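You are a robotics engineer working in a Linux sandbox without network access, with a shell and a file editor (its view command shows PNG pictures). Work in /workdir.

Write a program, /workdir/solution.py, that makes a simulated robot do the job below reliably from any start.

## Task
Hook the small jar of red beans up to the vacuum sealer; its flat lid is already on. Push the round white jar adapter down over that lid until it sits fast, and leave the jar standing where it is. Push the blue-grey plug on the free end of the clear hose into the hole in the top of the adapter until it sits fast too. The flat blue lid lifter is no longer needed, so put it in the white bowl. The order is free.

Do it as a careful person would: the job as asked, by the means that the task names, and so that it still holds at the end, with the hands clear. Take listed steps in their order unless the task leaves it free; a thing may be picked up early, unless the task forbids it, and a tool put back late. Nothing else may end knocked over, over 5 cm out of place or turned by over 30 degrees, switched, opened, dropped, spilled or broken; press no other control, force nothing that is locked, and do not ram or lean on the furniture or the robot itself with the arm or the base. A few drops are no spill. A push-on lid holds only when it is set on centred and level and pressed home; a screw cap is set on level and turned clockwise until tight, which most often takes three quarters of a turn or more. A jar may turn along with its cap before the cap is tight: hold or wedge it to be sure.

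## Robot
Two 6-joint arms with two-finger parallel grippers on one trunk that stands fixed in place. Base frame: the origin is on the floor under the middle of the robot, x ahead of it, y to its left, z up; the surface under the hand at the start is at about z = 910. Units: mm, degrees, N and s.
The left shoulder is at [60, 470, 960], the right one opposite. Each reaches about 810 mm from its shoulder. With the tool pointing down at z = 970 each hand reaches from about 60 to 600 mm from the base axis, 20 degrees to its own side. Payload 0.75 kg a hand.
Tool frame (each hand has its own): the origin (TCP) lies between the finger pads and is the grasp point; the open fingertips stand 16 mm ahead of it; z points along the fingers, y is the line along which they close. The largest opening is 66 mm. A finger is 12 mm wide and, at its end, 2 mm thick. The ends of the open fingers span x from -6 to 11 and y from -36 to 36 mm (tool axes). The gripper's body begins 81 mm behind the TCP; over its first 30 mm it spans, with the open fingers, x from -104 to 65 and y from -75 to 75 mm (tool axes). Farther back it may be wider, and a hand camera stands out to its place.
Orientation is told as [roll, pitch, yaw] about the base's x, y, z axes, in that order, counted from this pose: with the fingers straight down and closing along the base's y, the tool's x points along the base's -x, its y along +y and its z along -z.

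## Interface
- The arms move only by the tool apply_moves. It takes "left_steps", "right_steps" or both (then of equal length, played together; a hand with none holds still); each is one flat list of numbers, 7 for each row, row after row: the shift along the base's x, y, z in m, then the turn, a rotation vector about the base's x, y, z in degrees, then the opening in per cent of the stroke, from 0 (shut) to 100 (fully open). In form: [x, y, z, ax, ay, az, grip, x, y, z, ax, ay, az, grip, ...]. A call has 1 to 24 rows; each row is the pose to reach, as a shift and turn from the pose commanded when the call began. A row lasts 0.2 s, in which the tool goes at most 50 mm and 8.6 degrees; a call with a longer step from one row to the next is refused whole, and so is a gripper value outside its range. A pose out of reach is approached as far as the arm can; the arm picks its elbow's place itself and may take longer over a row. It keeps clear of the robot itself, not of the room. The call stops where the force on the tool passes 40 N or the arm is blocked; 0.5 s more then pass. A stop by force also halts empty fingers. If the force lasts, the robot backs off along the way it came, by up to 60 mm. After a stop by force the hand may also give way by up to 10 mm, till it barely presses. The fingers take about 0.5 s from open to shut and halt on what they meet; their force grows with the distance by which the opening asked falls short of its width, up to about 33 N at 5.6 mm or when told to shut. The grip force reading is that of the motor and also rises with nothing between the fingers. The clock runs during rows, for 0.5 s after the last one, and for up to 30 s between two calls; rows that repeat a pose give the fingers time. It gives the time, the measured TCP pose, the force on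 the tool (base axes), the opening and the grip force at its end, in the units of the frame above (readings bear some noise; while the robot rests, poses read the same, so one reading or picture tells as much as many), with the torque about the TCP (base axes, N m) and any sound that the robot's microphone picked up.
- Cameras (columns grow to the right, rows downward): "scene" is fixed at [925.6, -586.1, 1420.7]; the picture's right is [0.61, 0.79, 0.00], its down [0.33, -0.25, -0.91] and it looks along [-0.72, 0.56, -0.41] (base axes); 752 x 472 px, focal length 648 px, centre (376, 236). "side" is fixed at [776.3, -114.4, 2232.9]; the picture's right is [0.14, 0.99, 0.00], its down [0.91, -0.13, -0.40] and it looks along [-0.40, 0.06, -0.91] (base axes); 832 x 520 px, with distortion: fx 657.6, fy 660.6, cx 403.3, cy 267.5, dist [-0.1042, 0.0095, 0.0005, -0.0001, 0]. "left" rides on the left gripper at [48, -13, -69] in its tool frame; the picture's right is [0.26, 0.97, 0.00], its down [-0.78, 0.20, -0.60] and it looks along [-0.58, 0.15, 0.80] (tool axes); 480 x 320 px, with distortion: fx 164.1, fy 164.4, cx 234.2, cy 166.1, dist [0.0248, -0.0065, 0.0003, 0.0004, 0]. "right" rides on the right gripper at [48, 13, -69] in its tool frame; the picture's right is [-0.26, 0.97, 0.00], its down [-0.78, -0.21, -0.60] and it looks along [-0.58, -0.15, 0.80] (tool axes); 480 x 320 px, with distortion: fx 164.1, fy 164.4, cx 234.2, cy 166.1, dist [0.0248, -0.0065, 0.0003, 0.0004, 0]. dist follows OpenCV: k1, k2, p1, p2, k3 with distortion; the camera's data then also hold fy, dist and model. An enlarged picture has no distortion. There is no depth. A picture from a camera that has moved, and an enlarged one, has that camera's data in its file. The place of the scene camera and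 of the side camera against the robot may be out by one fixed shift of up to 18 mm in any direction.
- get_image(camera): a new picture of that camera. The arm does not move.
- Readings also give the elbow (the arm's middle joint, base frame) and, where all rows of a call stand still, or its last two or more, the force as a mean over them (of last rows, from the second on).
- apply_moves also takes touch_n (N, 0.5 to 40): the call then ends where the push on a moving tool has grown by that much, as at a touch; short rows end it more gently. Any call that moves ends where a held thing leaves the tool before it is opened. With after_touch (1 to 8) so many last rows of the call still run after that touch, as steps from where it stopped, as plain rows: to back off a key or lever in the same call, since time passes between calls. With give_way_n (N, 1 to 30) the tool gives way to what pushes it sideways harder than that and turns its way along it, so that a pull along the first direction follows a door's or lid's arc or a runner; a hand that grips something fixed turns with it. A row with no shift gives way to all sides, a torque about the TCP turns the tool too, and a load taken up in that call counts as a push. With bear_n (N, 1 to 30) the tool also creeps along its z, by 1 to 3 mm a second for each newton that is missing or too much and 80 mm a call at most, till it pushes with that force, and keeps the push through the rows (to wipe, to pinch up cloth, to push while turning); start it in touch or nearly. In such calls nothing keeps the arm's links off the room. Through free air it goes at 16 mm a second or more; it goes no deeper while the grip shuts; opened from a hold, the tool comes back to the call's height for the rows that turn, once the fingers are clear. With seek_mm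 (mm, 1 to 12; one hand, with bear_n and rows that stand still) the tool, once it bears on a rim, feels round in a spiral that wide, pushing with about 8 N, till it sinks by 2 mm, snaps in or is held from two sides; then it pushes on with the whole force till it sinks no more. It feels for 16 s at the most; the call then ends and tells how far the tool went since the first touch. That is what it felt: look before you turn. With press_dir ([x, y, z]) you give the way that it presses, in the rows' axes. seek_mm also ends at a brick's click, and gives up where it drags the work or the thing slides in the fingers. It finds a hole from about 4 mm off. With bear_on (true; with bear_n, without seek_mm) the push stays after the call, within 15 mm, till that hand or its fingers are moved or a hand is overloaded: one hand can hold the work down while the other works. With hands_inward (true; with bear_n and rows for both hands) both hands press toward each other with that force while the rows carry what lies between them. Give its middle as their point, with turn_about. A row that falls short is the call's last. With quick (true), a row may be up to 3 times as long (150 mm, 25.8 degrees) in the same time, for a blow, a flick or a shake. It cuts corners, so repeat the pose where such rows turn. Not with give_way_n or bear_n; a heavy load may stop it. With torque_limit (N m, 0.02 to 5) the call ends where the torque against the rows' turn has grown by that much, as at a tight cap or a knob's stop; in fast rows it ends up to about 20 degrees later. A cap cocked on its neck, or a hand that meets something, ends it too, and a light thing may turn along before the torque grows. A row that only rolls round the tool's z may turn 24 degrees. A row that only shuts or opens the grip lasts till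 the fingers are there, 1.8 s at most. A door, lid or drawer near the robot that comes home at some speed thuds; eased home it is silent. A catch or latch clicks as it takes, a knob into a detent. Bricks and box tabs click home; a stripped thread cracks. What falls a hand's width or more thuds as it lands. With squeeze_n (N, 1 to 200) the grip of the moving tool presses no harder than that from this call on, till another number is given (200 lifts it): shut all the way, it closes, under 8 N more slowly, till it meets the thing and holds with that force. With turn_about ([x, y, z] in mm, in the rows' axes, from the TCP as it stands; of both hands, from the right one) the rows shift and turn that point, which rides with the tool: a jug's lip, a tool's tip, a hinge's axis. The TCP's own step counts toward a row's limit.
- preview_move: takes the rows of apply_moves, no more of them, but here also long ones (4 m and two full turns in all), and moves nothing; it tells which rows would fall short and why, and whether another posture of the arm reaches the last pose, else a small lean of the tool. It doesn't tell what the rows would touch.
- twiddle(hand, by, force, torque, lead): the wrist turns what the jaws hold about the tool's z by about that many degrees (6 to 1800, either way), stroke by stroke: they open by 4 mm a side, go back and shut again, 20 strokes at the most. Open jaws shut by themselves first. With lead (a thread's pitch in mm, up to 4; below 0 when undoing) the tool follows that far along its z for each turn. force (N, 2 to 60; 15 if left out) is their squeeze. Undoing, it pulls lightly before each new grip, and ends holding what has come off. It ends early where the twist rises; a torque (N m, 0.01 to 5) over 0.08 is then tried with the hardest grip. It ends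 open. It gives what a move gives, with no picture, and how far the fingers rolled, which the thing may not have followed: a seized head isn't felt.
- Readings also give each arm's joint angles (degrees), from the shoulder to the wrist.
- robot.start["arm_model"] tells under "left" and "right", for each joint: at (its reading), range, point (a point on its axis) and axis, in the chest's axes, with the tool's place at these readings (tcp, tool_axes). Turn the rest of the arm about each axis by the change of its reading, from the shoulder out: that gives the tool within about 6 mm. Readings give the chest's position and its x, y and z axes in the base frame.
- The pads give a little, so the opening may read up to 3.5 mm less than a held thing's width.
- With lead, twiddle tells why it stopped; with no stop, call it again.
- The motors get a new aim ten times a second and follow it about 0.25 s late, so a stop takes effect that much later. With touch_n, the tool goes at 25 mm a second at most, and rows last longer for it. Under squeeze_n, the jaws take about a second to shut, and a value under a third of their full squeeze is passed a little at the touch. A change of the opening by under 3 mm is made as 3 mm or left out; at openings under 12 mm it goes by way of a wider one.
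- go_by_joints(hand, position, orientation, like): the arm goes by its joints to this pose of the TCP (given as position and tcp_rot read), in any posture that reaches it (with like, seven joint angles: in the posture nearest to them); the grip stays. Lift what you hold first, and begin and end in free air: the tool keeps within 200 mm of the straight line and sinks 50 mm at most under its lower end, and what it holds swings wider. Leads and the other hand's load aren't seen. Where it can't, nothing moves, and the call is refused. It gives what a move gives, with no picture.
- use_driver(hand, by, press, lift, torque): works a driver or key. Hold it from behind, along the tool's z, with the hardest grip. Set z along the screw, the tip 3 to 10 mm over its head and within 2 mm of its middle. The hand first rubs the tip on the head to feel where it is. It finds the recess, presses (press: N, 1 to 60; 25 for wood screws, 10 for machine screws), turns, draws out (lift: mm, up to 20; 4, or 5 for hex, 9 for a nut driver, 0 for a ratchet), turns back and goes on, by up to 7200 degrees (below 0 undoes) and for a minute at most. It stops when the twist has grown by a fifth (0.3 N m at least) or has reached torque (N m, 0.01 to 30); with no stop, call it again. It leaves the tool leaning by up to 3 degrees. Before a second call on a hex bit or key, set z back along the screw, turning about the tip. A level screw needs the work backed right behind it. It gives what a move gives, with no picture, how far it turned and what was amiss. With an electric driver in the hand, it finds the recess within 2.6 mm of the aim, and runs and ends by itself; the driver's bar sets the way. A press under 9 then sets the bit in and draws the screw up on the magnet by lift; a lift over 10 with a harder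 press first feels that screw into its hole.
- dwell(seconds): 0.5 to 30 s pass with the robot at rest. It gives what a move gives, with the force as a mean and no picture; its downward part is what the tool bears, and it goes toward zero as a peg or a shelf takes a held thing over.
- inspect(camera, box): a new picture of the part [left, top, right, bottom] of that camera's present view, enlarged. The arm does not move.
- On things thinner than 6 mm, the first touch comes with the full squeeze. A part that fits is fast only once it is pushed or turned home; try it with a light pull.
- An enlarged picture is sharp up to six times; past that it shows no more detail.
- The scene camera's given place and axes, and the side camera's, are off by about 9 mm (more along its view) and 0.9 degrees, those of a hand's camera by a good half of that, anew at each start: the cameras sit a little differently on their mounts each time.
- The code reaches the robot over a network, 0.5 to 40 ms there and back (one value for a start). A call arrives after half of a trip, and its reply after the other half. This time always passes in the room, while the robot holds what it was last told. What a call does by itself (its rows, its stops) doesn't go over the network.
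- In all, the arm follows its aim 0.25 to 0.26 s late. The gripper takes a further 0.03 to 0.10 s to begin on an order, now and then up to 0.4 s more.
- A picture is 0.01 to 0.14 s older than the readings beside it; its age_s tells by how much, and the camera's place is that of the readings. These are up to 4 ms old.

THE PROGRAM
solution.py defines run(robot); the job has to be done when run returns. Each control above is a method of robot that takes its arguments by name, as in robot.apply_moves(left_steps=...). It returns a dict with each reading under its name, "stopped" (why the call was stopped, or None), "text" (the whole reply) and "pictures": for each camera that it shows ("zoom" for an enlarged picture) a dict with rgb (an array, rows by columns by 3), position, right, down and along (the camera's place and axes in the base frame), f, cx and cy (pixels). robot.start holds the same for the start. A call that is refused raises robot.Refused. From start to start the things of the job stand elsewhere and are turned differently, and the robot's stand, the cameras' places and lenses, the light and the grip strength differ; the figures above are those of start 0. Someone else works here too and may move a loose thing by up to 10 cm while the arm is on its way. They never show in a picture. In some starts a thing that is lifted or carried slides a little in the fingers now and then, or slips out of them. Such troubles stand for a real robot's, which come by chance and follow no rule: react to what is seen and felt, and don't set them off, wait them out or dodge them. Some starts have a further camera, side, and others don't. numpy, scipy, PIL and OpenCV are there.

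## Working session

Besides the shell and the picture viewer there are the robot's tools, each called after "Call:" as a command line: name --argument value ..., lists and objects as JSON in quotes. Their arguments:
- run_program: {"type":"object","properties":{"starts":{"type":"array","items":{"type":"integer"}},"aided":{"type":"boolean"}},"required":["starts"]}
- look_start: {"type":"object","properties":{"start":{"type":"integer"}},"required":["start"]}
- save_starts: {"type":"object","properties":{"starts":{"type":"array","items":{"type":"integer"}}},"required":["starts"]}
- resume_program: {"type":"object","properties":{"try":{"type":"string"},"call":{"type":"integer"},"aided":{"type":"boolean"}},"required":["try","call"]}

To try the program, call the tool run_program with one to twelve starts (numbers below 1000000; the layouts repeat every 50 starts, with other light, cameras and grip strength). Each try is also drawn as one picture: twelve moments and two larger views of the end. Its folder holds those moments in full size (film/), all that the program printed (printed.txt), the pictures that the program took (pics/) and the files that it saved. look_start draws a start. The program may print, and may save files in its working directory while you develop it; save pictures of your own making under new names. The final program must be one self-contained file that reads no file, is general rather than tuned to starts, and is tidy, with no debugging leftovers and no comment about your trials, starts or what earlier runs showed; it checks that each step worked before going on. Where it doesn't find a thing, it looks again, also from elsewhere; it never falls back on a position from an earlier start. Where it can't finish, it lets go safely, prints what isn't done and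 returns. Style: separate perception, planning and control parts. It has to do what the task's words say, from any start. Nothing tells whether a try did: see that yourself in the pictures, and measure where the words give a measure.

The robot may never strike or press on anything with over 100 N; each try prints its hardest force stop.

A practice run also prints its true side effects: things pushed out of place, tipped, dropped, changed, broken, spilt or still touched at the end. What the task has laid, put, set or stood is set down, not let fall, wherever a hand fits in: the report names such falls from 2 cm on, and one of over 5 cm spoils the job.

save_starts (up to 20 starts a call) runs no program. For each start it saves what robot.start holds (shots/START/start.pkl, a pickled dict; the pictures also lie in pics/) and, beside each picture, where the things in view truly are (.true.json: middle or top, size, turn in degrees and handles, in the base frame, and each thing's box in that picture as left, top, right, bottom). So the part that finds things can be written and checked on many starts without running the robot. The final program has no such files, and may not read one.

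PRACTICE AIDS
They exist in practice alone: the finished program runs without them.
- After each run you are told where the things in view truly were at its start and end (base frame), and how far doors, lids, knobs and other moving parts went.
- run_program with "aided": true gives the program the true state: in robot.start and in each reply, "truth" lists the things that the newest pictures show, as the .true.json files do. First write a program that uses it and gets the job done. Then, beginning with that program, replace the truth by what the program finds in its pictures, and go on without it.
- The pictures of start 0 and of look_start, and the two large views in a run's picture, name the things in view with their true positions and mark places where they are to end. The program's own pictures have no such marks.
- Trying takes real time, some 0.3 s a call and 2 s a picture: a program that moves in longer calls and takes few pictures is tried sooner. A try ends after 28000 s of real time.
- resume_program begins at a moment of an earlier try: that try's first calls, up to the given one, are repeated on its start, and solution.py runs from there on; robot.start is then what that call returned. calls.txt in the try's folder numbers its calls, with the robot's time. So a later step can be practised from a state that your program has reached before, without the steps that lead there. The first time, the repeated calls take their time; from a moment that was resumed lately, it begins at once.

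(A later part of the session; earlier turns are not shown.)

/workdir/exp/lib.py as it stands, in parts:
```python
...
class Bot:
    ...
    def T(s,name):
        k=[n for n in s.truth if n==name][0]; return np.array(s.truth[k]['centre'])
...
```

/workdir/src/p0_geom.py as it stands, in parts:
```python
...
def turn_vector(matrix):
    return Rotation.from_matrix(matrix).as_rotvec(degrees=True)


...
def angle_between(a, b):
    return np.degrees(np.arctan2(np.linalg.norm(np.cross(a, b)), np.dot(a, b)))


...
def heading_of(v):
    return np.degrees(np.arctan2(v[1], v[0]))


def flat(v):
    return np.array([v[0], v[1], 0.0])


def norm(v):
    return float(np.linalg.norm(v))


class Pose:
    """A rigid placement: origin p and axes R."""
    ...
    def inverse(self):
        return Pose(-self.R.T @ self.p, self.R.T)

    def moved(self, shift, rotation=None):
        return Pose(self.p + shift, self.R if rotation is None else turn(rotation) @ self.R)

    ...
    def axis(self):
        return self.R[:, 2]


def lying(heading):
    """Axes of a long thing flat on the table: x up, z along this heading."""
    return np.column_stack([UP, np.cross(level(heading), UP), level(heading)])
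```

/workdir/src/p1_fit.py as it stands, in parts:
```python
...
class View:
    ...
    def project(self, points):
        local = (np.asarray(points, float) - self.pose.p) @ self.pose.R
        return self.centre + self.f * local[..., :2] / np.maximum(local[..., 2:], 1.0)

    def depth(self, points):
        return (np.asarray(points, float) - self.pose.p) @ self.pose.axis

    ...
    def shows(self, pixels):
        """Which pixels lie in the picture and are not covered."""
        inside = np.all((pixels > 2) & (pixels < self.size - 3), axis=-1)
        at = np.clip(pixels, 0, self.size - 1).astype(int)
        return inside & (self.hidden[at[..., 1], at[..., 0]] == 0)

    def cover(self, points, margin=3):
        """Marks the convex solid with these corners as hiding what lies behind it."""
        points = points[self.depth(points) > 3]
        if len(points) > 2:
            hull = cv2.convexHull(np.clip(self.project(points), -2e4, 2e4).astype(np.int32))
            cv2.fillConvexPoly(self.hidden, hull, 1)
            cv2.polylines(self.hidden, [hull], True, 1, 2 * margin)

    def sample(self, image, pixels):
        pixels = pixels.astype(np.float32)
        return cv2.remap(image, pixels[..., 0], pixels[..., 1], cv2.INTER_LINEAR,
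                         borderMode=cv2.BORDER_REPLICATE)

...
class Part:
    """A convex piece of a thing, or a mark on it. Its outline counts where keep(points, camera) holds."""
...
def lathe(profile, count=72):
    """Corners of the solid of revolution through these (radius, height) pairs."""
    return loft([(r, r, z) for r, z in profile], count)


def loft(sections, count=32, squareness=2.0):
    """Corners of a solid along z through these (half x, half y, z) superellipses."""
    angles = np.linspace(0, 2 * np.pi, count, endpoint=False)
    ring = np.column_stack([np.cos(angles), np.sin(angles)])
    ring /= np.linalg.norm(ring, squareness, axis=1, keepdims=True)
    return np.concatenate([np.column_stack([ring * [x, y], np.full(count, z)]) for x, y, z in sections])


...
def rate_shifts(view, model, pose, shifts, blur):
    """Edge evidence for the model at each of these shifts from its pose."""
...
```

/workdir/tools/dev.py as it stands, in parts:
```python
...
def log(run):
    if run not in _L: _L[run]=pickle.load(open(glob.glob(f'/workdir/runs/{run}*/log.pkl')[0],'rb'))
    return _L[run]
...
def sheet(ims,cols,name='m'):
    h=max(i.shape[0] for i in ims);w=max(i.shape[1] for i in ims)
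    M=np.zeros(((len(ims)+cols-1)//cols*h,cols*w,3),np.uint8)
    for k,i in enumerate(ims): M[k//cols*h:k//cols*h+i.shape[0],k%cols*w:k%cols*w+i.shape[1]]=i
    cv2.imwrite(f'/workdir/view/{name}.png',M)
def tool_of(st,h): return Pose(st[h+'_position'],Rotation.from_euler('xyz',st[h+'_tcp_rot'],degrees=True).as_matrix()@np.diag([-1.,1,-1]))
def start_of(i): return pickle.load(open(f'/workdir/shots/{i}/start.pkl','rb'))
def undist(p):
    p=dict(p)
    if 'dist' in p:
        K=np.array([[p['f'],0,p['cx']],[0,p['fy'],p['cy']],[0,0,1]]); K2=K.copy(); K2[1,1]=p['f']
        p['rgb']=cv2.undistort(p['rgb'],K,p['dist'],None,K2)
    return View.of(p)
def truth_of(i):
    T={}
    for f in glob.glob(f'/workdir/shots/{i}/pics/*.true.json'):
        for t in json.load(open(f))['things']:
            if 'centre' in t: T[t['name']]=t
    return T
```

```bash
cd /workdir
cat > src/p2_models.py <<'EOF'


# --------------------------------------------------- perception: thing models

KNOB_TOP, RECESS_FLOOR = 52.0, 46.7
HOLE = Pose([0, 0, RECESS_FLOOR])
FINGERTIP = np.array([5.5, 0.0, 16.0])


def above(height):
    return lambda points, eye: points[:, 2] > height


def below(height):
    return lambda points, eye: points[:, 2] < height


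def seen_from_above(height):
    return lambda points, eye: np.full(len(points), eye[2] > height)


def seen_in_recess(points, eye):
    """Whether a point on the floor of the adapter's recess shows over the rim."""
    at_rim = points + (eye - points) * (KNOB_TOP - RECESS_FLOOR) / max(eye[2] - RECESS_FLOOR, 1e-3)
    return np.hypot(at_rim[:, 0], at_rim[:, 1]) < 15.5


def fingers(opening):
    wedge = np.concatenate([box([0.5, 10.5], [0, 2], [16]), box([-14, 17.3], [3.3, 16.7], [-20])])
    return [Part((wedge + [0, opening / 2, 0]) * [1, side, 1], "dark", above(-15)) for side in (-1, 1)]


def finger_solids(opening):
    solid = np.concatenate([box([0.5, 10.5], [0, 2], [16]), box([-22, 20], [4, 22], [-35]),
                            box([-29, 28], [6, 26], [-55])])
    return [(solid + [0, opening / 2, 0]) * [1, side, 1] for side in (-1, 1)]


def redness(light):
    return light[..., 0] - light[..., 1] - np.abs(light[..., 1] - light[..., 2])


def blueness(light):
    return (light[..., 1] + light[..., 2]) / 2 - light[..., 0]


class Kind:
    """What is known of one of the job's things: its shape, how it rests and its colour."""

    def __init__(self, name, model, radius, rest, top, long=False, colour=None, blob=0.0):
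        self.name, self.model, self.radius, self.rest, self.top = name, model, radius, rest, top
        self.long, self.colour, self.blob = long, colour, blob
        self.corners = np.concatenate([part.corners for part in model])
        self.middle = (self.corners.min(0) + self.corners.max(0)) / 2

    def placed(self, middle, axes):
        """The pose with these axes in which the thing's middle is at this point."""
        return Pose(middle - axes @ self.middle, axes)

    def resting(self, point):
        """The poses in which the thing may rest on the table at this point."""
        turns = [lying(heading) for heading in range(0, 360, 12)] if self.long else [np.eye(3)]
        return [self.placed(flat(point) + (TABLE + self.rest) * UP, axes) for axes in turns]


ADAPTER = Kind("adapter", [
    Part(lathe([(44.3, 0), (45, 1.2), (45, 12.2), (44.5, 13.7)])),
    Part(lathe([(40.8, 14), (38.5, 25.5), (37.3, 27.1), (12, 37.5)]), keep=above(15.5)),
    Part(lathe([(12.9, 42), (20.4, 47), (21.5, 50), (21.2, 51.8)]), keep=above(43)),
    Part(lathe([(16.5, KNOB_TOP)]), keep=seen_from_above(60), mark=True, weight=0.5),
    Part(lathe([(3.5, RECESS_FLOOR)], 36), "dark", seen_in_recess, mark=True, weight=3.0),
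], radius=45, rest=26, top=52)

JAR = Kind("jar", [
    Part(lathe([(34, -2.7), (34, -1), (33, 0)])),
    Part(lathe([(29.4, 0)]), mark=True, weight=0.3),
], radius=41, rest=123, top=124, colour=redness, blob=18)

BOWL = Kind("bowl", [
    Part(lathe([(34.4, 0), (34.4, 6)])),
    Part(lathe([(38.4, 8), (51.2, 18), (61.7, 30), (69.3, 44), (73.4, 58), (74.5, 67), (74, 68)]), keep=above(9)),
    Part(lathe([(73, 68)]), mark=True, weight=0.5),
], radius=75, rest=34, top=68)

LIFTER = Kind("lid lifter", [
    Part(loft([(4, 10.3, -59), (5.5, 11.8, -56.5), (5.5, 11.6, 33)], squareness=4.7) + [5.5, 0, 0], "blue", below(32)),
    Part(box([0, 3.2], [-16, 16], [34.2, 59]), "blue", lambda points, eye: np.abs(points[:, 1]) > 12),
    Part(box([0, 16], [-16, 16], [55.4, 59]), "blue",
         lambda points, eye: (points[:, 2] > 58) | (np.abs(points[:, 1]) > 15)),
], radius=61, rest=8, top=18, long=True, colour=blueness, blob=20)

PLUG = Kind("plug", [
    Part(lathe([(2.3, 0), (2.7, 8.1)], 24), "blue", below(7)),
    Part(lathe([(4.8, 8.1), (4.8, 13)], 24), "blue", below(12)),
    Part(np.concatenate([lathe([(4.8, 13)], 16),
                         loft([(6.1, 8.5, 14.9), (6.1, 8.5, 37.3), (5, 7.4, 39)], squareness=3.7)]),
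         "blue", lambda points, eye: np.hypot(points[:, 0], points[:, 1]) > 5.2),
], radius=22, rest=6, top=12, long=True, colour=blueness, blob=7)


# ---------------------------------------------- perception: where to look closer

WORK_AREA = np.array([[210.0, -460.0], [680.0, 480.0]])
CELL = 3.0


def likely_places(view, kind, area, count=3):
    """Points of the table within area ([low, high] corners) where the view suggests this thing."""
    xs, ys = (np.arange(low, high, CELL) for low, high in area.T)
    height = TABLE + (min(kind.rest, 22) if kind.colour else kind.rest)
    grid = np.stack(np.meshgrid(xs, ys, [height], indexing="ij"), -1)[:, :, 0]
    seen = view.shows(view.project(grid)) & (view.depth(grid) > 30)
    if not seen.any():
        return []
    score = (colour_score if kind.colour else outline_score)(view, kind, grid, seen)
    score[~seen] = 0
    places = []
    while len(places) < count and score.max() > 0.05:
        places.append(grid[np.unravel_index(score.argmax(), score.shape)])
        score[np.linalg.norm(grid - places[-1], axis=-1) < max(kind.radius, 35)] = 0
    return places


def colour_score(view, kind, grid, seen):
    """How much more of the thing's colour a patch of its size has than every side of it."""
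    colour = view.sample(kind.colour(view.light), view.project(grid))
    colour[~seen] = np.median(colour[seen])
    patch = cv2.GaussianBlur(colour, (0, 0), 0.7 * kind.blob / CELL)
    step = (1.5 * kind.radius + 5) / CELL
    around = [cv2.warpAffine(patch, np.array([[1, 0, step * np.cos(a)], [0, 1, step * np.sin(a)]]),
                             patch.shape[::-1], borderMode=cv2.BORDER_REFLECT)
              for a in np.arange(12) * np.pi / 6]
    return patch - np.sort(around, axis=0)[-1 if kind is PLUG else -3]


def outline_score(view, kind, grid, seen):
    """Edge evidence for the thing's outline at every point, worked out tile by tile."""
    score = np.zeros(grid.shape[:2])
    tile = int(np.clip(np.median(view.depth(grid[seen])) / 8 / CELL, 12, 40))
    for i in range(0, grid.shape[0], tile):
        for j in range(0, grid.shape[1], tile):
            part = np.s_[i:i + tile, j:j + tile]
            if seen[part].any():
                points = grid[part][seen[part]]
                pose = kind.resting(points.mean(0))[0]
                rated = [rate_shifts(view, kind.model, pose, points - points.mean(0) + rise * UP, 3)
                         for rise in (-20, 0, 20)]
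                score[part][seen[part]] = np.max(rated, axis=0)
    return score
EOF
cat > /tmp/i.py <<'EOF'
exec(open('/workdir/tools/dev.py').read())
N={JAR:'sealed bean jar',ADAPTER:'jar sealer adapter',BOWL:'used dish',LIFTER:'lid lifter',PLUG:'grey hose plug'}
import collections
res=collections.defaultdict(list); tm=collections.Counter()
for i in range(50):
    s=start_of(i); T=truth_of(i)
    for c in ('scene','side','left'):
        v=undist(s['pictures'][c])
        if c=='left':
            for f in finger_solids(66): v.cover(tool_of(s,c).at(f),8)
        vis={t['name'] for t in json.load(open(f'shots/{i}/pics/000_{c}.true.json'))['things'] if 'box' in t}
        for k,n in N.items():
            if n not in vis: continue
            t=time.time(); P=likely_places(v,k,WORK_AREA,5); tm[k.name]+=time.time()-t
            p=np.array(T[n]['centre']); p[2]=min(p[2],P[0][2]) if P else p[2]
            d=[np.linalg.norm(v.project(q)-v.project(p))*v.depth(p)/v.f for q in P]
            r=[j for j,x in enumerate(d) if x<50]
            res[c,k.name].append((i,r[0] if r else 9))
for k,r in res.items(): print(k,len(r),'first',sum(x==0 for i,x in r),[(i,x) for i,x in r if x])
print(tm)
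EOF
python3 /tmp/i.py
```

```text
('scene', 'jar') 50 first 47 [(2, 1), (5, 3), (45, 2)]
('scene', 'adapter') 50 first 48 [(2, 3), (13, 3)]
('scene', 'bowl') 50 first 50 []
('scene', 'lid lifter') 50 first 50 []
('scene', 'plug') 44 first 8 [(0, 2), (1, 1), (2, 1), (3, 2), (6, 1), (7, 2), (9, 3), (10, 1), (12, 2), (14, 2), (15, 1), (16, 2), (17, 2), (19, 2), (20, 2), (22, 1), (23, 2), (24, 1), (26, 1), (28, 2), (31, 2), (33, 1), (34, 1), (35, 2), (36, 2), (37, 1), (38, 2), (39, 2), (40, 1), (41, 3), (42, 1), (44, 1), (45, 1), (46, 2), (47, 2), (48, 2)]
('side', 'jar') 50 first 33 [(0, 9), (3, 1), (4, 9), (6, 9), (9, 9), (12, 9), (16, 9), (22, 9), (23, 1), (25, 1), (26, 3), (33, 9), (35, 9), (38, 3), (44, 1), (47, 9), (49, 9)]
('side', 'adapter') 50 first 50 []
('side', 'bowl') 50 first 50 []
('side', 'lid lifter') 50 first 50 []
('side', 'plug') 48 first 0 [(0, 2), (1, 2), (2, 2), (3, 2), (4, 2), (5, 2), (6, 2), (7, 1), (8, 2), (9, 2), (10, 2), (11, 2), (12, 2), (14, 2), (15, 2), (16, 1), (17, 2), (18, 2), (19, 2), (20, 2), (21, 2), (22, 2), (23, 2), (24, 2), (25, 2), (26, 2), (27, 2), (28, 2), (29, 2), (30, 2), (31, 2), (33, 2), (34, 2), (35, 1), (36, 2), (37, 2), (38, 2), (39, 2), (40, 2), (41, 2), (42, 1), (43, 2), (44, 2), (45, 2), (46, 2), (47, 2), (48, 2), (49, 2)]
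('left', 'jar') 49 first 44 [(0, 9), (14, 9), (20, 9), (27, 9), (30, 9)]
('left', 'adapter') 32 first 3 [(0, 9), (1, 9), (2, 9), (3, 9), (5, 9), (7, 9), (9, 9), (11, 3), (15, 9), (17, 9), (19, 9), (24, 9), (25, 1), (27, 9), (28, 9), (29, 9), (31, 9), (33, 9), (34, 9), (37, 9), (38, 9), (39, 9), (40, 9), (41, 9), (42, 9), (44, 9), (45, 9), (46, 9), (47, 9)]
('left', 'bowl') 37 first 0 [(0, 9), (2, 9), (3, 9), (4, 9), (5, 9), (6, 9), (7, 9), (8, 9), (9, 9), (10, 9), (11, 9), (12, 9), (16, 9), (17, 9), (18, 9), (21, 9), (22, 9), (23, 9), (24, 9), (25, 9), (27, 9), (28, 9), (31, 9), (32, 9), (33, 9), (35, 9), (36, 9), (37, 9), (38, 9), (39, 9), (40, 9), (41, 9), (42, 9), (45, 9), (47, 9), (48, 9), (49, 9)]
('left', 'lid lifter') 48 first 38 [(12, 9), (17, 9), (19, 9), (22, 9), (27, 9), (28, 2), (31, 9), (34, 1), (39, 1), (46, 9)]
('left', 'plug') 43 first 10 [(0, 2), (1, 2), (2, 1), (3, 1), (4, 9), (5, 1), (6, 2), (7, 1), (9, 1), (11, 1), (15, 1), (16, 2), (18, 2), (19, 1), (21, 1), (24, 1), (25, 1), (26, 2), (28, 9), (29, 1), (30, 1), (32, 2), (34, 1), (35, 1), (36, 1), (37, 2), (39, 1), (40, 1), (42, 9), (44, 2), (45, 1), (48, 1), (49, 1)]
Counter({'adapter': 174.67314457893372, 'bowl': 136.9088785648346, 'lid lifter': 2.790534257888794, 'jar': 2.5570313930511475, 'plug': 2.292860269546509})
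```

```bash
cd /workdir && cat > src/p4_plan.py <<'EOF'


# --------------------------------------------------- planning: arm kinematics

SHOULDERS = {"left": np.array([60.0, 470.0, 960.0]), "right": np.array([60.0, -470.0, 960.0])}
OTHER = {"left": "right", "right": "left"}
UPPER_ARM, FOREARM, HAND = 306.0, 300.0, 200.0
FINGERS_DOWN = np.diag([-1.0, 1.0, -1.0])
WIDE_OPEN = 66.0

# Waist, shoulder lean, elbow bend, forearm roll, wrist pitch, hand roll. The lean keeps the elbow
# from swinging out behind the robot, the pitch keeps the wrist away from its singular posture.
JOINT_LIMITS = np.array([[-110, -15, 24, -150, 20, -160], [110, 78, 150, 150, 119, 160]], float)
JOINT_COMFORT = np.array([[-80, -5, 45, -50, 40, -70], [80, 60, 135, 50, 108, 70]], float)


def about_z(angle):
    c, s = np.cos(np.radians(angle)), np.sin(np.radians(angle))
    return np.array([[c, -s, 0], [s, c, 0], [0, 0, 1]])


def about_y(angle):
    c, s = np.cos(np.radians(angle)), np.sin(np.radians(angle))
    return np.array([[c, 0, s], [0, 1, 0], [-s, 0, c]])


def tool_axes(heading, tilt):
    """Fingers leaning from straight down toward this heading, with the hand camera on the near side."""
    return about_z(heading) @ about_y(-tilt) @ FINGERS_DOWN


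def tool_with(local, point, axes):
    """The tool pose with these axes that has its point `local` at `point`."""
    return Pose(point - axes @ local, axes)


def backed(tool, distance):
    return tool.moved(-distance * tool.axis)


def joints_of(side, tool):
    wrist = tool.p - HAND * tool.axis - SHOULDERS[side]
    span = np.clip(norm(wrist), 20, UPPER_ARM + FOREARM - 0.01)
    lean = angle_between(UP, wrist) - np.degrees(
        np.arccos((UPPER_ARM ** 2 + span ** 2 - FOREARM ** 2) / (2 * UPPER_ARM * span)))
    bend = np.degrees(np.arccos((span ** 2 - UPPER_ARM ** 2 - FOREARM ** 2) / (2 * UPPER_ARM * FOREARM)))
    hand = (about_z(heading_of(wrist)) @ about_y(lean + bend)).T @ tool.R
    return np.array([heading_of(wrist), lean, bend, *np.degrees([
        np.arctan2(hand[1, 2], hand[0, 2]), np.arccos(np.clip(hand[2, 2], -1, 1)), np.arctan2(hand[2, 1], -hand[2, 0])])])


def elbow_of(side, joints):
    return SHOULDERS[side] + UPPER_ARM * (about_z(joints[0]) @ about_y(joints[1]))[:, 2]


def tool_of(side, joints):
    forearm = about_z(joints[0]) @ about_y(joints[1] + joints[2])
    axes = forearm @ about_z(joints[3]) @ about_y(joints[4]) @ about_z(joints[5])
    return Pose(elbow_of(side, joints) + FOREARM * forearm[:, 2] + HAND * axes[:, 2], axes)


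def strain(side, tool):
    """0 for an easy posture, about 1 for each joint at its limit, infinite beyond."""
    joints = joints_of(side, tool)
    used = np.maximum((joints - JOINT_COMFORT) / (JOINT_LIMITS - JOINT_COMFORT), 0)
    return float(np.sum(used ** 2)) if used.max() <= 1 else np.inf


def home(side):
    return Pose(SHOULDERS[side] + [260, 0, 210], FINGERS_DOWN)


# -------------------------------------------------------- planning: collisions

def filled_box(xs, ys, zs):
    return box(*(np.linspace(low, high, int((high - low) / 26) + 2) for low, high in (xs, ys, zs)))


GRIPPER_BODY = np.concatenate([
    filled_box((-20, 20), (-76, 76), (-97, -72)),
    filled_box((20, 63), (-28, 28), (-97, -72)),
    filled_box((-121, 6), (-28, 28), (-134, -92)),
    lathe([(35, z) for z in range(-230, -120, 25)], 8),
])


def arm_points(side, tool, opening):
    """Points on the fingers, and points on the rest of the gripper and the forearm."""
    solids = finger_solids(opening)
    tips = np.concatenate(solids + [(solid[:4] + solid[4:8]) / 2 for solid in solids])
    forearm = np.linspace(backed(tool, HAND).p, elbow_of(side, joints_of(side, tool)), 8)
    return tool.at(tips), np.concatenate([tool.at(GRIPPER_BODY), forearm - 35 * UP, forearm + 35 * UP])


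class Layout:
    """Where the job's things are believed to be."""

    def __init__(self):
        self.poses = {}

    def middle(self, kind):
        return self.poses[kind].at(kind.middle)

    def obstacles(self, without):
        """Upright rings as rows of x, y, inner radius, outer radius and top."""
        rings = []
        for kind, pose in self.poses.items():
            top = pose.at(kind.corners)[:, 2].max()
            if kind in without:
                continue
            if kind is LIFTER:
                rings += [[*pose.at([0, 0, z])[:2], 0, 18, top] for z in range(-44, 45, 22)]
            elif kind is ADAPTER:
                rings += [[*pose.p[:2], 0, 22, top], [*pose.p[:2], 0, 45, top - 18]]
            else:
                rings.append([*self.middle(kind)[:2], 62 * (kind is BOWL), kind.radius, top])
        return np.array(rings).reshape(-1, 5)

    def gap(self, points, without=()):
        """Least distance of these points from any thing."""
        rings = self.obstacles(without)
        radii = np.linalg.norm(points[:, None, :2] - rings[:, :2], axis=-1)
        aside = np.maximum(np.maximum(rings[:, 2] - radii, radii - rings[:, 3]), 0)
        return np.hypot(aside, np.maximum(points[:, 2:] - rings[:, 4], 0)).min(initial=999)

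    def clearance(self, side, tool, opening, touching=()):
        """Least distance of the arm from things and table; the fingers may come near those in `touching`."""
        tips, body = arm_points(side, tool, opening)
        held = [kind for kind in touching[:1]]
        return min(self.gap(tips, touching), self.gap(body, held), body[:, 2].min() - TABLE)
EOF
cat > /tmp/j.py <<'EOF'
exec(open('/workdir/tools/dev.py').read())
for e in log('015_start2')[2:30:4]+log('014')[3:4]:
    for h in ('left','right'):
        q=joints_of(h,tool_of_st(e['st'],h)); r=np.array(e['st'][h+'_joint angles'])[[0,1,3,4,5,6]]; T=tool_of(h,q); P=tool_of_st(e['st'],h)
        print(h,q,r,round(norm(T.p-P.p),3),round(norm(turn_vector(T.R@P.R.T)),3))
EOF
sed -i 's/^def tool_of(st,h)/def tool_of_st(st,h)/' tools/dev.py; python3 /tmp/j.py | tail -9
```

```text
right [69.03 32.67 51.43 -0.17 47.4   0.4 ] [69.  21.5 62.7 -0.1 47.4  0.3] 0.0 0.0
left [ -0.96  -7.26  75.33   2.05 111.83   0.3 ] [  1.  -18.5  86.5  -2.1 111.8  -0.3] 0.0 0.0
right [49.35 11.41 90.66 -0.17 33.13  0.04] [ 49.3   0.2 101.8  -0.1  33.2  -0.1] 0.0 0.0
left [ -0.94  -7.34  75.38   2.05 111.86   0.32] [  1.  -18.5  86.6  -2.1 111.9  -0.3] 0.0 0.0
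right [56.77 25.22 56.   -0.16 79.28  0.19] [56.8 14.  67.1 -0.2 79.4  0.1] 0.0 0.0
left [ -0.94  -7.4   75.41   2.05 111.8    0.22] [  1.  -18.6  86.6  -2.1 111.9  -0.3] 0.0 0.0
right [50.95  5.83 69.33 -0.11 94.04  0.04] [51.  -5.3 80.5 -0.1 94.1  0. ] 0.0 0.0
left [-15.14   0.44 115.47 -92.2   61.17 113.81] [  15.2  -10.8  126.7   92.2   61.  -113.8] 0.0 0.0
right [ 35.32   2.68  66.01  -0.11 110.51  -0.02] [ 35.3  -8.5  77.2  -0.1 110.5  -0.1] 0.0 0.0
```

```bash
cd /workdir && python3 - <<'EOF'
s=open('src/p4_plan.py').read()
a=s.index('    def clearance(')
s=s[:a]+'''    def clearance(self, side, tool, opening, touching=(), without=()):
        """Least distance of the arm from the table and the things, but of the fingers from those they touch."""
        tips, body = arm_points(side, tool, opening)
        return min(self.gap(tips, [*touching, *without]), self.gap(body, without), body[:, 2].min() - TABLE)

    def cost(self, side, tools, opening, touching=(), without=()):
        """How awkward the worst of these tool poses is; infinite if one is out of reach or too near something."""
        worst = max(strain(side, tool) for tool in tools)
        if worst == np.inf:
            return worst
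        room = min(self.clearance(side, tool, opening, touching, without) for tool in tools)
        return worst + (max(45 - room, 0) / 20) ** 2 if room > MARGIN else np.inf

    def with_pose(self, kind, pose):
        layout = Layout()
        layout.poses = {**self.poses, kind: pose}
        return layout


# ----------------------------------------------------------- planning: grasps

class Grip:
    """Where and how a thing is taken: the tool poses are given in the thing's grip frame."""

    def __init__(self, point, widths, opening, tools):
        self.point, self.widths, self.opening, self.tools = np.array(point, float), widths, opening, tools


def across_bar(leans):
    """Grasps across a bar that lies along x, with the fingertips just over the table."""
    return [tool_with(FINGERTIP, (5 * abs(np.sin(np.radians(lean))) - 4.5) * UP, tool_axes(heading, lean))
            for heading in (0, 180) for lean in leans]


GRIPS = {
    ADAPTER: Grip([0, 0, 50], (38, 45), WIDE_OPEN, [tool_with([3.5, 0, 4], np.zeros(3), tool_axes(heading, tilt))
                                                    for heading in range(-105, 106, 15) for tilt in (20, 32, 44, 56)]),
    LIFTER: Grip([5.5, 0, 0], (19, 27), 46.0, across_bar((-30, -15, 0, 15, 30, 45))),
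    PLUG: Grip([0, 0, 29], (9.5, 19), 36.0, across_bar((-30, -20, -10, 0, 10, 20, 30))),
}
STANDOFFS = (110.0, 40.0, 10.0)


def levelled(kind, pose):
    """The pose of a thing that rests on the table, rid of the tilt that its measurement has."""
    if not kind.long:
        return Pose(pose.at(GRIPS[kind].point) - GRIPS[kind].point)
    axes = lying(heading_of(pose.axis))
    roll = heading_of(axes.T @ pose.R[:, 0])
    return tool_with(GRIPS[kind].point, pose.at(GRIPS[kind].point), axes @ about_z(90 * round(roll / 90)))


def grip_frame(kind, pose):
    return Pose(pose.at(GRIPS[kind].point), about_z(heading_of(pose.axis) if kind.long else 0))


class Goal:
    """Poses in which a thing may end, the things that the fingers then come near, and the hands that may do it."""

    def __init__(self, poses, near=(), sides=("left", "right"), allows=lambda hold: True, final=True):
        self.poses, self.near, self.sides, self.allows, self.final = poses, near, sides, allows, final


class Transfer:
    """One hand's way to take a thing (grasp, in its grip frame) to an end pose."""

    def __init__(self, side, grasp, end, final, cost):
        self.side, self.grasp, self.end, self.final, self.cost = side, grasp, end, final, cost


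def best_end(layout, kind, side, hold, goal, now):
    """The goal pose, and its cost, that suits a thing held at `hold` in the tool, which is at `now`."""
    best, least = None, np.inf
    for end in goal.poses:
        tool = end * hold.inverse()
        turned = (norm(turn_vector(tool.R @ now.R.T)) / 130) ** 2
        if turned + strain(side, tool) < least:
            cost = turned + layout.cost(side, [tool, tool.moved(60 * UP)], GRIPS[kind].opening, goal.near, [kind])
            if cost < least:
                best, least = end, cost
    return best, least


def plan_direct(layout, kind, goal):
    pose, best = levelled(kind, layout.poses[kind]), None
    frame = grip_frame(kind, pose)
    picks = [(layout.cost(side, [backed(frame * grasp, d) for d in (0, *STANDOFFS[:2])], GRIPS[kind].opening, [kind]),
              side, grasp) for side in goal.sides for grasp in GRIPS[kind].tools]
    for pick_cost, side, grasp in sorted(picks, key=lambda pick: pick[0]):
        hold = (frame * grasp).inverse() * pose
        if pick_cost < (best.cost if best else np.inf) and goal.allows(hold):
            end, end_cost = best_end(layout, kind, side, hold, goal, frame * grasp)
            if end is not None and (best is None or pick_cost + end_cost < best.cost):
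                best = Transfer(side, grasp, end, goal.final, pick_cost + end_cost)
    return best


def free_spots(layout, kind):
    """Resting poses on bare table among the other things, the handiest first."""
    pose = levelled(kind, layout.poses[kind])
    here = pose.at(kind.middle)
    nearest = min(layout.middle(other)[0] for other in layout.poses)
    if kind is PLUG:
        points = here + box((-30, 0, 30), (-40, 0, 40, 80), [0])
        turns, handiest = (0, 25, -25, 50, -50, 90, -90), here
    else:
        points = box(np.arange(max(nearest + 30, 350), 540, 30), np.arange(-150, 240, 30), [here[2]])
        turns, handiest = ((0, 45, -45, 90) if kind.long else (0,)), np.array([400, 0, here[2]])
    spots = [(norm(point - handiest) + abs(angle), kind.placed(point, about_z(angle) @ pose.R))
             for point in points for angle in turns
             if layout.gap(flat(point)[None], [kind]) > kind.radius + 35 and not under_hose(layout, kind, point)]
    return [spot for _, spot in sorted(spots, key=lambda spot: spot[0])]


def under_hose(layout, kind, point):
    if kind is PLUG or PLUG not in layout.poses:
        return False
    return norm(flat(point - layout.poses[PLUG].at([0, 0, 100]))) < kind.radius + 90


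def plan_transfer(layout, kind, goal):
    """Straight to the goal if one grasp serves both ends, else first to a spot from which one does."""
    direct = plan_direct(layout, kind, goal)
    if direct and direct.cost < 3.5:
        return direct
    best, least = direct, direct.cost - 1.0 if direct else np.inf
    for spot in free_spots(layout, kind)[:40]:
        onward = plan_direct(layout.with_pose(kind, spot), kind, goal)
        if onward and onward.cost < least:
            ends = [spot] if kind.long else turned_poses(spot)
            first = plan_direct(layout, kind, Goal(ends, final=False))
            if first:
                best, least = first, onward.cost
                if least < 1.5:
                    break
    return best


def turned_poses(pose, step=15):
    return [Pose(pose.p, about_z(angle) @ pose.R) for angle in range(0, 360, step)]


BOWL_REST, SEAT_DEPTH = 35.0, 16.0


def goal_of(layout, kind):
    if kind is LIFTER:
        return Goal(turned_poses(Pose(layout.poses[BOWL].p + BOWL_REST * UP, lying(0))))
    if kind is ADAPTER:
        return Goal(turned_poses(Pose(layout.poses[JAR].p - SEAT_DEPTH * UP)), [JAR], ["left"])
    return Goal(turned_poses(Pose(layout.poses[ADAPTER].at(HOLE.p)), 10), [ADAPTER], ["left"],
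                allows=lambda hold: hold.axis[0] < -0.5)
'''
s=s.replace("WIDE_OPEN = 66.0\n","WIDE_OPEN = 66.0\nMARGIN = 16.0\n")
open('src/p4_plan.py','w').write(s)
EOF
cat > /tmp/k.py <<'EOF'
exec(open('/workdir/tools/dev.py').read())
def layout_of(T):
    L=Layout(); c=lambda n:np.array(T[n]['centre'])
    L.poses={JAR:Pose(c('sealed bean jar')+[0,0,63]),ADAPTER:Pose(c('jar sealer adapter')-[0,0,26]),BOWL:Pose(c('used dish')-[0,0,34]),
     LIFTER:Pose(c('lid lifter')-[0,0,9],lying(T['lid lifter']['yaw'])),PLUG:PLUG.placed(c('grey hose plug'),lying(-78))}
    return L
def desc(t): return '%4d/%3d'%(heading_of(t.R@[-1,0,0] if abs(t.axis[2])>.7 else t.axis),angle_between(t.axis,-UP))
if __name__=='__main__':
  for i in range(50):
    L=layout_of(truth_of(i)); out='%2d'%i; t0=time.time()
    for k in (LIFTER,ADAPTER,PLUG):
        out+=' |'
        for _ in range(3):
            t=plan_transfer(L,k,goal_of(L,k))
            if t is None: out+=' NONE'; break
            g=grip_frame(k,L.poses[k])*t.grasp; e=t.end*(g.inverse()*levelled(k,L.poses[k])).inverse()
            out+=' %s %s>%s c%.1f'%(t.side[0],desc(g),desc(e),t.cost)
            if not t.final: out+=' RELAY%s%d'%(np.round(t.end.at(k.middle)-L.middle(k))[:2],heading_of(t.end.axis))
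            L.poses[k]=t.end
            if t.final: break
    print(out,'%.1fs'%(time.time()-t0))
EOF
python3 /tmp/k.py
```

```text
 0 | r   16/ 14>  14/ 14 c1.9 | l  -75/ 32> -75/ 32 c0.0 | l  -78/  9>-100/ 80 c1.0 0.3s
 1 | r  116/ 45> 160/ 45 c2.4 RELAY[  30. -196.]-19 r  -19/  0> -14/  0 c1.4 | l  -75/ 32> -75/ 32 c0.0 | l  102/ 29> 102/ 29 c0.7 RELAY[30. 40.]-78 l  -78/  0>-110/ 90 c1.0 2.1s
 2 | NONE | l  -75/ 32> -75/ 32 c0.0 | l  -78/  9>-100/ 80 c1.0 0.7s
 3 | r -172/  0> 134/  0 c4.6 | l  -29/ 32> -29/ 32 c0.0 | l  102/ 29> 102/ 29 c0.8 RELAY[30. 40.]-78 l  -78/  0>-120/ 90 c1.0 0.7s
 4 | r  102/ 14>  89/ 14 c2.2 | l  -29/ 44> -29/ 44 c0.0 | l  -78/ 29> -27/ 29 c0.5 RELAY[0. 0.]-27 l  -27/  0>  30/ 90 c1.2 0.9s
 5 | r   94/ 14>  75/ 14 c1.9 | l   14/ 32>  14/ 32 c0.1 | l  -78/  0>-120/ 90 c2.7 0.2s
 6 | r  119/  0> 104/  0 c1.5 | l  -90/ 56> -90/ 56 c0.1 | l  -78/  9>-120/ 80 c0.9 0.2s
 7 | r   94/  0>  90/  0 c1.4 | l    0/ 56> -14/ 56 c0.8 | l  -78/  0>-130/ 90 c2.9 0.3s
 8 | NONE | l  -75/ 44> -75/ 44 c0.0 | l  -78/ 20> -90/ 70 c0.8 0.2s
 9 | r   78/  0>  75/  0 c1.4 | l    0/ 56> -14/ 56 c1.2 | l  102/ 29> 102/ 29 c0.8 RELAY[30. 80.]-78 l  -78/  0>-120/ 90 c1.2 1.5s
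10 | r    6/  0>   0/  0 c1.5 | l -105/ 56> -90/ 56 c0.9 | l  -78/  0>-130/ 90 c1.0 0.3s
11 | r   13/ 29>  57/ 29 c0.8 RELAY[ 30. -77.]57 r   57/ 14>  59/ 14 c1.9 | l -105/ 56> -90/ 56 c0.7 | l  -78/  0>-130/ 90 c1.0 2.6s
12 | r  109/ 29>  64/ 29 c0.3 RELAY[ 30. -51.]-116 r   63/ 14>  59/ 14 c1.9 | r   44/ 32>  44/ 32 c0.1 RELAY[-142.  123.]0 l   14/ 56>   0/ 56 c0.6 | l  -78/  9>-120/100 c2.4 1.8sTraceback (most recent call last):
  File "/tmp/k.py", line 10, in <module>
    L=layout_of(truth_of(i)); out='%2d'%i; t0=time.time()
  File "/tmp/k.py", line 5, in layout_of
    LIFTER:Pose(c('lid lifter')-[0,0,9],lying(T['lid lifter']['yaw'])),PLUG:PLUG.placed(c('grey hose plug'),lying(-78))}
                                                                                        ~^^^^^^^^^^^^^^^^^^
  File "/tmp/k.py", line 3, in <lambda>
    L=Layout(); c=lambda n:np.array(T[n]['centre'])
                                    ~^^^
KeyError: 'grey hose plug'
```

```bash
cd /workdir && sed -i 's/62 \* (kind is BOWL)/70 * (kind is BOWL)/; s/(19, 27), 46.0/(19, 27), 42.0/' src/p4_plan.py && python3 - <<'EOF'
s=open('/tmp/k.py').read()
s=s.replace("L=layout_of(truth_of(i));","T=truth_of(i); T.setdefault('grey hose plug',{'centre':[442,339,916]}); L=layout_of(T);")
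open('/tmp/k.py','w').write(s)
EOF
python3 /tmp/k.py | sed 's/  */ /g'
```

```text
 0 | r 16/ 14> 14/ 14 c1.1 | l -75/ 32> -75/ 32 c0.0 | l -78/ 9>-100/ 80 c1.0 0.3s
 1 | r 116/ 45> 116/ 45 c1.9 RELAY[ 30. -166.]-64 r 116/ 0> 104/ 0 c1.0 | l -75/ 32> -75/ 32 c0.0 | l 102/ 29> 102/ 29 c0.7 RELAY[30. 40.]-78 l -78/ 0>-110/ 90 c1.0 1.0s
 2 | r 69/ 14> 75/ 14 c3.0 | l -75/ 32> -75/ 32 c0.0 | l -78/ 9>-100/ 80 c1.0 0.2s
 3 | r -172/ 0> 134/ 0 c3.7 | l -29/ 32> -29/ 32 c0.0 | l 102/ 29> 102/ 29 c0.8 RELAY[30. 40.]-78 l -78/ 0>-120/ 90 c1.0 0.7s
 4 | r 102/ 14> 89/ 14 c1.4 | l -29/ 44> -29/ 44 c0.0 | l -78/ 29> -27/ 29 c0.5 RELAY[0. 0.]-27 l -27/ 0> 30/ 90 c1.2 0.9s
 5 | r 94/ 14> 75/ 14 c1.1 | l 14/ 32> 14/ 32 c0.1 | l -78/ 0>-120/ 90 c2.7 0.2s
 6 | r 119/ 0> 104/ 0 c0.9 | l -90/ 56> -90/ 56 c0.1 | l -78/ 9>-120/ 80 c0.9 0.2s
 7 | r 94/ 0> 90/ 0 c0.8 | l 0/ 56> -14/ 56 c0.8 | l -78/ 0>-130/ 90 c2.9 0.3s
 8 | r -149/ 14> 150/ 14 c4.4 | l -75/ 44> -75/ 44 c0.0 | l -78/ 20> -90/ 70 c0.8 0.3s
 9 | r 78/ 0> 75/ 0 c0.8 | l 0/ 56> -14/ 56 c1.2 | l 102/ 29> 102/ 29 c0.8 RELAY[30. 80.]-78 l -78/ 0>-120/ 90 c1.2 1.5s
10 | r 6/ 0> 0/ 0 c0.9 | l -105/ 56> -90/ 56 c0.9 | l -78/ 0>-130/ 90 c1.0 0.2s
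11 | r 13/ 14> 14/ 14 c3.3 | l -105/ 56> -90/ 56 c0.7 | l -78/ 0>-130/ 90 c1.0 0.2s
12 | r 109/ 29> 64/ 29 c0.2 RELAY[ 30. -21.]-116 r 63/ 14> 59/ 14 c1.3 | r 44/ 32> 44/ 32 c0.1 RELAY[-142. 123.]0 l 14/ 56> 0/ 56 c0.6 | l -78/ 9>-120/100 c2.4 0.7s
13 | l -78/ 14> -78/ 14 c0.0 RELAY[ 47. -120.]-78 r 102/ 14> 59/ 14 c1.3 | l 14/ 32> 14/ 32 c0.0 | l 102/ 20> 102/ 19 c0.5 RELAY[-30. 40.]-78 l -78/ 0>-100/ 90 c1.0 1.2s
14 | r 116/ 0> 105/ 0 c0.9 | l -75/ 56> -90/ 56 c0.5 | l -78/ 9>-120/ 80 c0.9 0.3s
15 | NONE | l -105/ 20>-105/ 20 c0.8 | l -78/ 20> -90/ 70 c0.7 0.5s
16 | r 92/ 14> 90/ 15 c1.1 | r 75/ 20> 75/ 20 c0.0 RELAY[-57. -8.]0 l 0/ 56> -14/ 56 c0.4 | l -78/ 0>-130/ 90 c2.1 0.6s
17 | r 72/ 14> 75/ 14 c1.3 | l 0/ 44> 0/ 44 c0.0 | l 102/ 29> 102/ 29 c0.9 RELAY[30. 40.]-78 l -78/ 0>-120/ 90 c1.2 0.6s
18 | r 12/ 0> 14/ 0 c0.8 | l -90/ 44> -90/ 44 c0.0 | l -78/ 0>-130/ 90 c1.1 0.3s
19 | r 11/ 14> 14/ 15 c2.1 | l 0/ 44> 0/ 44 c0.1 | l -78/ 9>-120/100 c3.0 0.2s
20 | r 20/ 0> 14/ 0 c0.8 | l -14/ 56> -29/ 56 c0.1 | l -78/ 29> -78/ 29 c0.3 RELAY[ 0. 40.]-78 l -78/ 0>-140/ 90 c1.3 0.6s
21 | r 40/ 14> 44/ 14 c1.1 | l 14/ 56> 0/ 56 c0.1 | l 102/ 20> 127/ 19 c0.8 RELAY[30. 40.]-52 l -52/ 0>-110/ 90 c1.1 1.3s
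22 | r -19/ 14> -15/ 14 c2.0 | l -90/ 56> -90/ 56 c0.1 | l -78/ 9>-120/ 80 c0.8 0.2s
23 | r -8/ 15> -15/ 15 c2.0 | l -105/ 32>-105/ 32 c0.0 | l -78/ 20> -80/ 70 c0.6 0.3s
24 | r 17/ 29> 17/ 29 c0.8 RELAY[ 211. -202.]18 r 18/ 14> 14/ 14 c1.1 | l -29/ 44> -29/ 44 c0.0 | l -78/ 0>-130/ 90 c1.0 0.8s
25 | r 31/ 0> 29/ 0 c1.5 | l -105/ 44>-105/ 44 c0.0 | l -78/ 9>-120/ 80 c0.9 0.2s
26 | NONE | r 90/ 56> 90/ 56 c1.0 RELAY[ 46. 134.]0 l -90/ 56> -90/ 56 c0.7 | l -78/ 9>-110/ 80 c0.8 0.6s
27 | r 86/ 14> 75/ 14 c1.1 | l -14/ 20> -14/ 20 c0.0 | l -78/ 20> -80/ 70 c0.7 0.3s
28 | l -76/ 29> -76/ 29 c0.8 RELAY[ 20. -85.]104 r 104/ 14> 90/ 14 c2.8 | l -75/ 32> -75/ 32 c0.0 | l 102/ 29> 102/ 29 c0.7 RELAY[30. 40.]-78 l -78/ 0>-110/ 90 c1.0 1.0s
29 | r 33/ 0> 30/ 0 c0.8 | l -29/ 32> -29/ 32 c0.0 | l 102/ 20> 102/ 19 c0.4 RELAY[30. 40.]-78 l -78/ 0>-120/ 90 c1.0 0.8s
30 | r 138/ 14> 104/ 14 c1.9 | l -75/ 44> -90/ 44 c0.1 | l -78/ 0>-110/ 90 c1.1 0.3s
31 | r -17/ 29> 27/ 29 c2.3 RELAY[53. 6.]-152 r -152/ 14>-107/ 14 c5.2 RELAY[ 0. -30.]-107 r 72/ 14> 75/ 14 c3.1 | l 14/ 44> 0/ 44 c0.1 | l -78/ 0>-120/ 90 c2.4 2.0s
32 | r 89/ 14> 90/ 15 c1.1 | l -44/ 44> -15/ 44 c0.1 | l -78/ 0>-120/ 90 c1.1 0.2s
33 | r 66/ 14> 59/ 14 c1.1 | l -75/ 44> -75/ 44 c0.0 | NONE 1.5s
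34 | r 52/ 14> 45/ 15 c1.1 | l -75/ 32> -75/ 32 c0.0 | l 102/ 29> 102/ 29 c0.7 RELAY[30. 40.]-78 l -78/ 0>-110/ 90 c1.2 0.7s
35 | r 95/ 14> 90/ 14 c1.1 | l 0/ 56> 0/ 56 c0.7 | l -78/ 29> -27/ 29 c0.5 RELAY[0. 0.]-27 l -27/ 0> 30/ 90 c1.1 0.9s
36 | r 65/ 29> 65/ 29 c1.9 RELAY[ 150. -173.]-115 r 65/ 15> 59/ 15 c2.0 | l 29/ 44> 29/ 44 c0.1 | l 102/ 29> 77/ 29 c0.7 RELAY[-30. 40.]-102 l -102/ 0>-110/ 90 c0.9 1.8s
37 | NONE | l 29/ 44> 14/ 44 c0.4 | l 102/ 20> 102/ 19 c0.2 RELAY[30. 40.]-78 l -78/ 20> -70/ 70 c1.0 2.1s
38 | r 0/ 14> 0/ 14 c2.5 | l -75/ 44> -75/ 44 c0.0 | l -78/ 20> -80/ 70 c0.7 0.3s
39 | NONE | l -75/ 32> -75/ 32 c0.0 | l -78/ 9>-110/ 80 c1.7 0.2s
40 | r 14/ 14> 14/ 14 c1.1 | l -29/ 56> -14/ 56 c0.0 | l -78/ 29> -52/ 29 c0.1 RELAY[30. 0.]-52 l -52/ 0>-110/ 90 c1.3 1.1s
41 | NONE | l -44/ 32> -44/ 32 c0.0 | l 102/ 20> 77/ 19 c0.1 RELAY[-30. 40.]-102 l -102/ 9>-110/ 80 c1.4 2.0s
42 | r 86/ 29> 41/ 29 c2.0 RELAY[ 150. -133.]-139 r 40/ 14> 44/ 14 c1.8 | l 14/ 56> 0/ 56 c1.7 | l -78/ 29> -27/ 29 c0.5 RELAY[0. 0.]-27 l -27/ 0> 40/ 90 c1.3 1.4s
43 | r 25/ 29> 25/ 29 c0.1 RELAY[ 43. -95.]25 r 25/ 14> 29/ 14 c1.1 | l -75/ 20> -75/ 20 c0.0 | NONE 2.0s
44 | r 91/ 14> 89/ 15 c1.7 | l -44/ 44> -59/ 44 c0.0 | l -78/ 29> -27/ 29 c2.5 RELAY[30. 40.]-27 l -27/ 10> 19/ 80 c1.4 1.7s
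45 | NONE | l -105/ 44>-105/ 44 c0.1 | l -78/ 20> -80/ 70 c0.6 0.2s
46 | r 4/ 29> 49/ 29 c1.3 RELAY[-7. -8.]-130 r 49/ 14> 44/ 14 c1.2 | l 0/ 32> 0/ 32 c1.3 | l -78/ 9>-120/100 c2.6 0.4s
47 | r 102/ 14> 104/ 14 c2.1 | l -14/ 44> -14/ 44 c0.0 | l -78/ 29> -52/ 29 c0.1 RELAY[0. 0.]-52 l -52/ 0>-110/ 90 c1.1 0.4s
48 | r 13/ 0> 14/ 0 c0.8 | r 29/ 32> 29/ 32 c0.0 RELAY[-76. -22.]0 l -14/ 56> -14/ 56 c1.4 | l -78/ 9>-130/100 c1.6 0.4s
49 | r 52/ 14> 59/ 14 c1.1 | r 44/ 32> 29/ 32 c0.0 RELAY[-28. -30.]0 l -14/ 56> -14/ 56 c1.0 | l -78/ 29> -78/ 29 c0.0 RELAY[ 0. 40.]-78 l -78/ 0>-110/ 90 c1.4 0.8s
```

```bash
cd /workdir && cat > /tmp/l.py <<'EOF'
__name__='x'
exec(open('/tmp/k.py').read())
ims=[]
for i in (15,26,37,39,41,45,31,8,3,33,43,44):
    T=truth_of(i); T.setdefault('grey hose plug',{'centre':[442,339,916]}); L=layout_of(T)
    im=np.full((300,560,3),255,'u1'); P=lambda p:(int(280-p[1]*.65),int(420-p[0]*.62))
    for r in L.obstacles([]): cv2.circle(im,P(r),int(r[3]*.64),(0,0,0) if r[4]>940 else (255,0,0),1)
    cv2.putText(im,'J',P(L.poses[JAR].p),0,.5,(0,0,255)); cv2.putText(im,str(i),(5,15),0,.6,(0,0,255)); cv2.rectangle(im,(0,0),(559,299),(0,0,0))
    ims.append(cv2.resize(im,None,fx=.8,fy=.8,interpolation=cv2.INTER_AREA))
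    k=LIFTER if i not in(33,43,44) else PLUG
    if k is PLUG: L.poses[ADAPTER]=Pose(L.poses[JAR].p-16*UP)
    f=grip_frame(k,L.poses[k]); o=[]
    for side in('left','right'):
        c=[(min(L.clearance(side,backed(f*g,d),GRIPS[k].opening,[k]) for d in(0,40,110)),desc(f*g)) for g in GRIPS[k].tools if max(strain(side,backed(f*g,d)) for d in (0,110))<9]
        o.append((side,len(c),['%.0f %s'%x for x in sorted(c)[-2:]]))
    print(i,L.middle(k),L.middle(k)-L.poses[JAR].p,o)
sheet(ims,4)
EOF
python3 /tmp/l.py
```

```text
15 [317.  80. 918.] [   1. -121. -116.] [('left', 5, ['0  140/ 29', '25  -40/  0']), ('right', 0, [])]
26 [308.  -4. 918.] [ -92.   -8. -116.] [('left', 5, ['0  -89/ 29', '0  -89/ 45']), ('right', 6, ['0  -89/ 29', '12   91/ 45'])]
37 [295. 121. 918.] [-106.  -78. -116.] [('left', 9, ['36   88/ 14', '37  -92/ 14']), ('right', 3, ['34  -92/ 29', '36   88/ 29'])]
39 [333.  48. 918.] [ -39. -145. -116.] [('left', 4, ['28  -68/ 14', '36  -68/  0']), ('right', 3, ['12  -68/ 29', '17  112/ 29'])]
41 [284.  52. 918.] [-192. -205. -116.] [('left', 8, ['73   -9/  0', '73  171/  0']), ('right', 1, ['26   -9/ 45'])]
45 [289.  12. 918.] [ -31.  -97. -116.] [('left', 7, ['21  177/ 29', '26   -3/ 45']), ('right', 5, ['21  177/ 29', '26   -3/ 45'])]
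31 [434. -36. 918.] [  59. -238. -116.] [('left', 3, ['14  163/ 29', '20  -17/ 29']), ('right', 3, ['14  163/ 29', '20  -17/ 29'])]
8 [307. -14. 918.] [   5. -109. -116.] [('left', 0, []), ('right', 7, ['34 -149/ 29', '34   31/ 29'])]
3 [417. -91. 918.] [  -7. -290. -116.] [('left', 0, []), ('right', 6, ['16    8/ 15', '21 -172/  0'])]
33 [492. 289. 916.] [  93.   16. -118.] [('left', 10, ['0  102/ 20', '0  102/ 29']), ('right', 0, [])]
43 [442. 339. 916.] [  71.   23. -118.] [('left', 14, ['0  102/ 29', '0  102/ 29']), ('right', 0, [])]
44 [442. 289. 916.] [  21.  108. -118.] [('left', 12, ['24  102/ 20', '34  102/ 29']), ('right', 0, [])]
```

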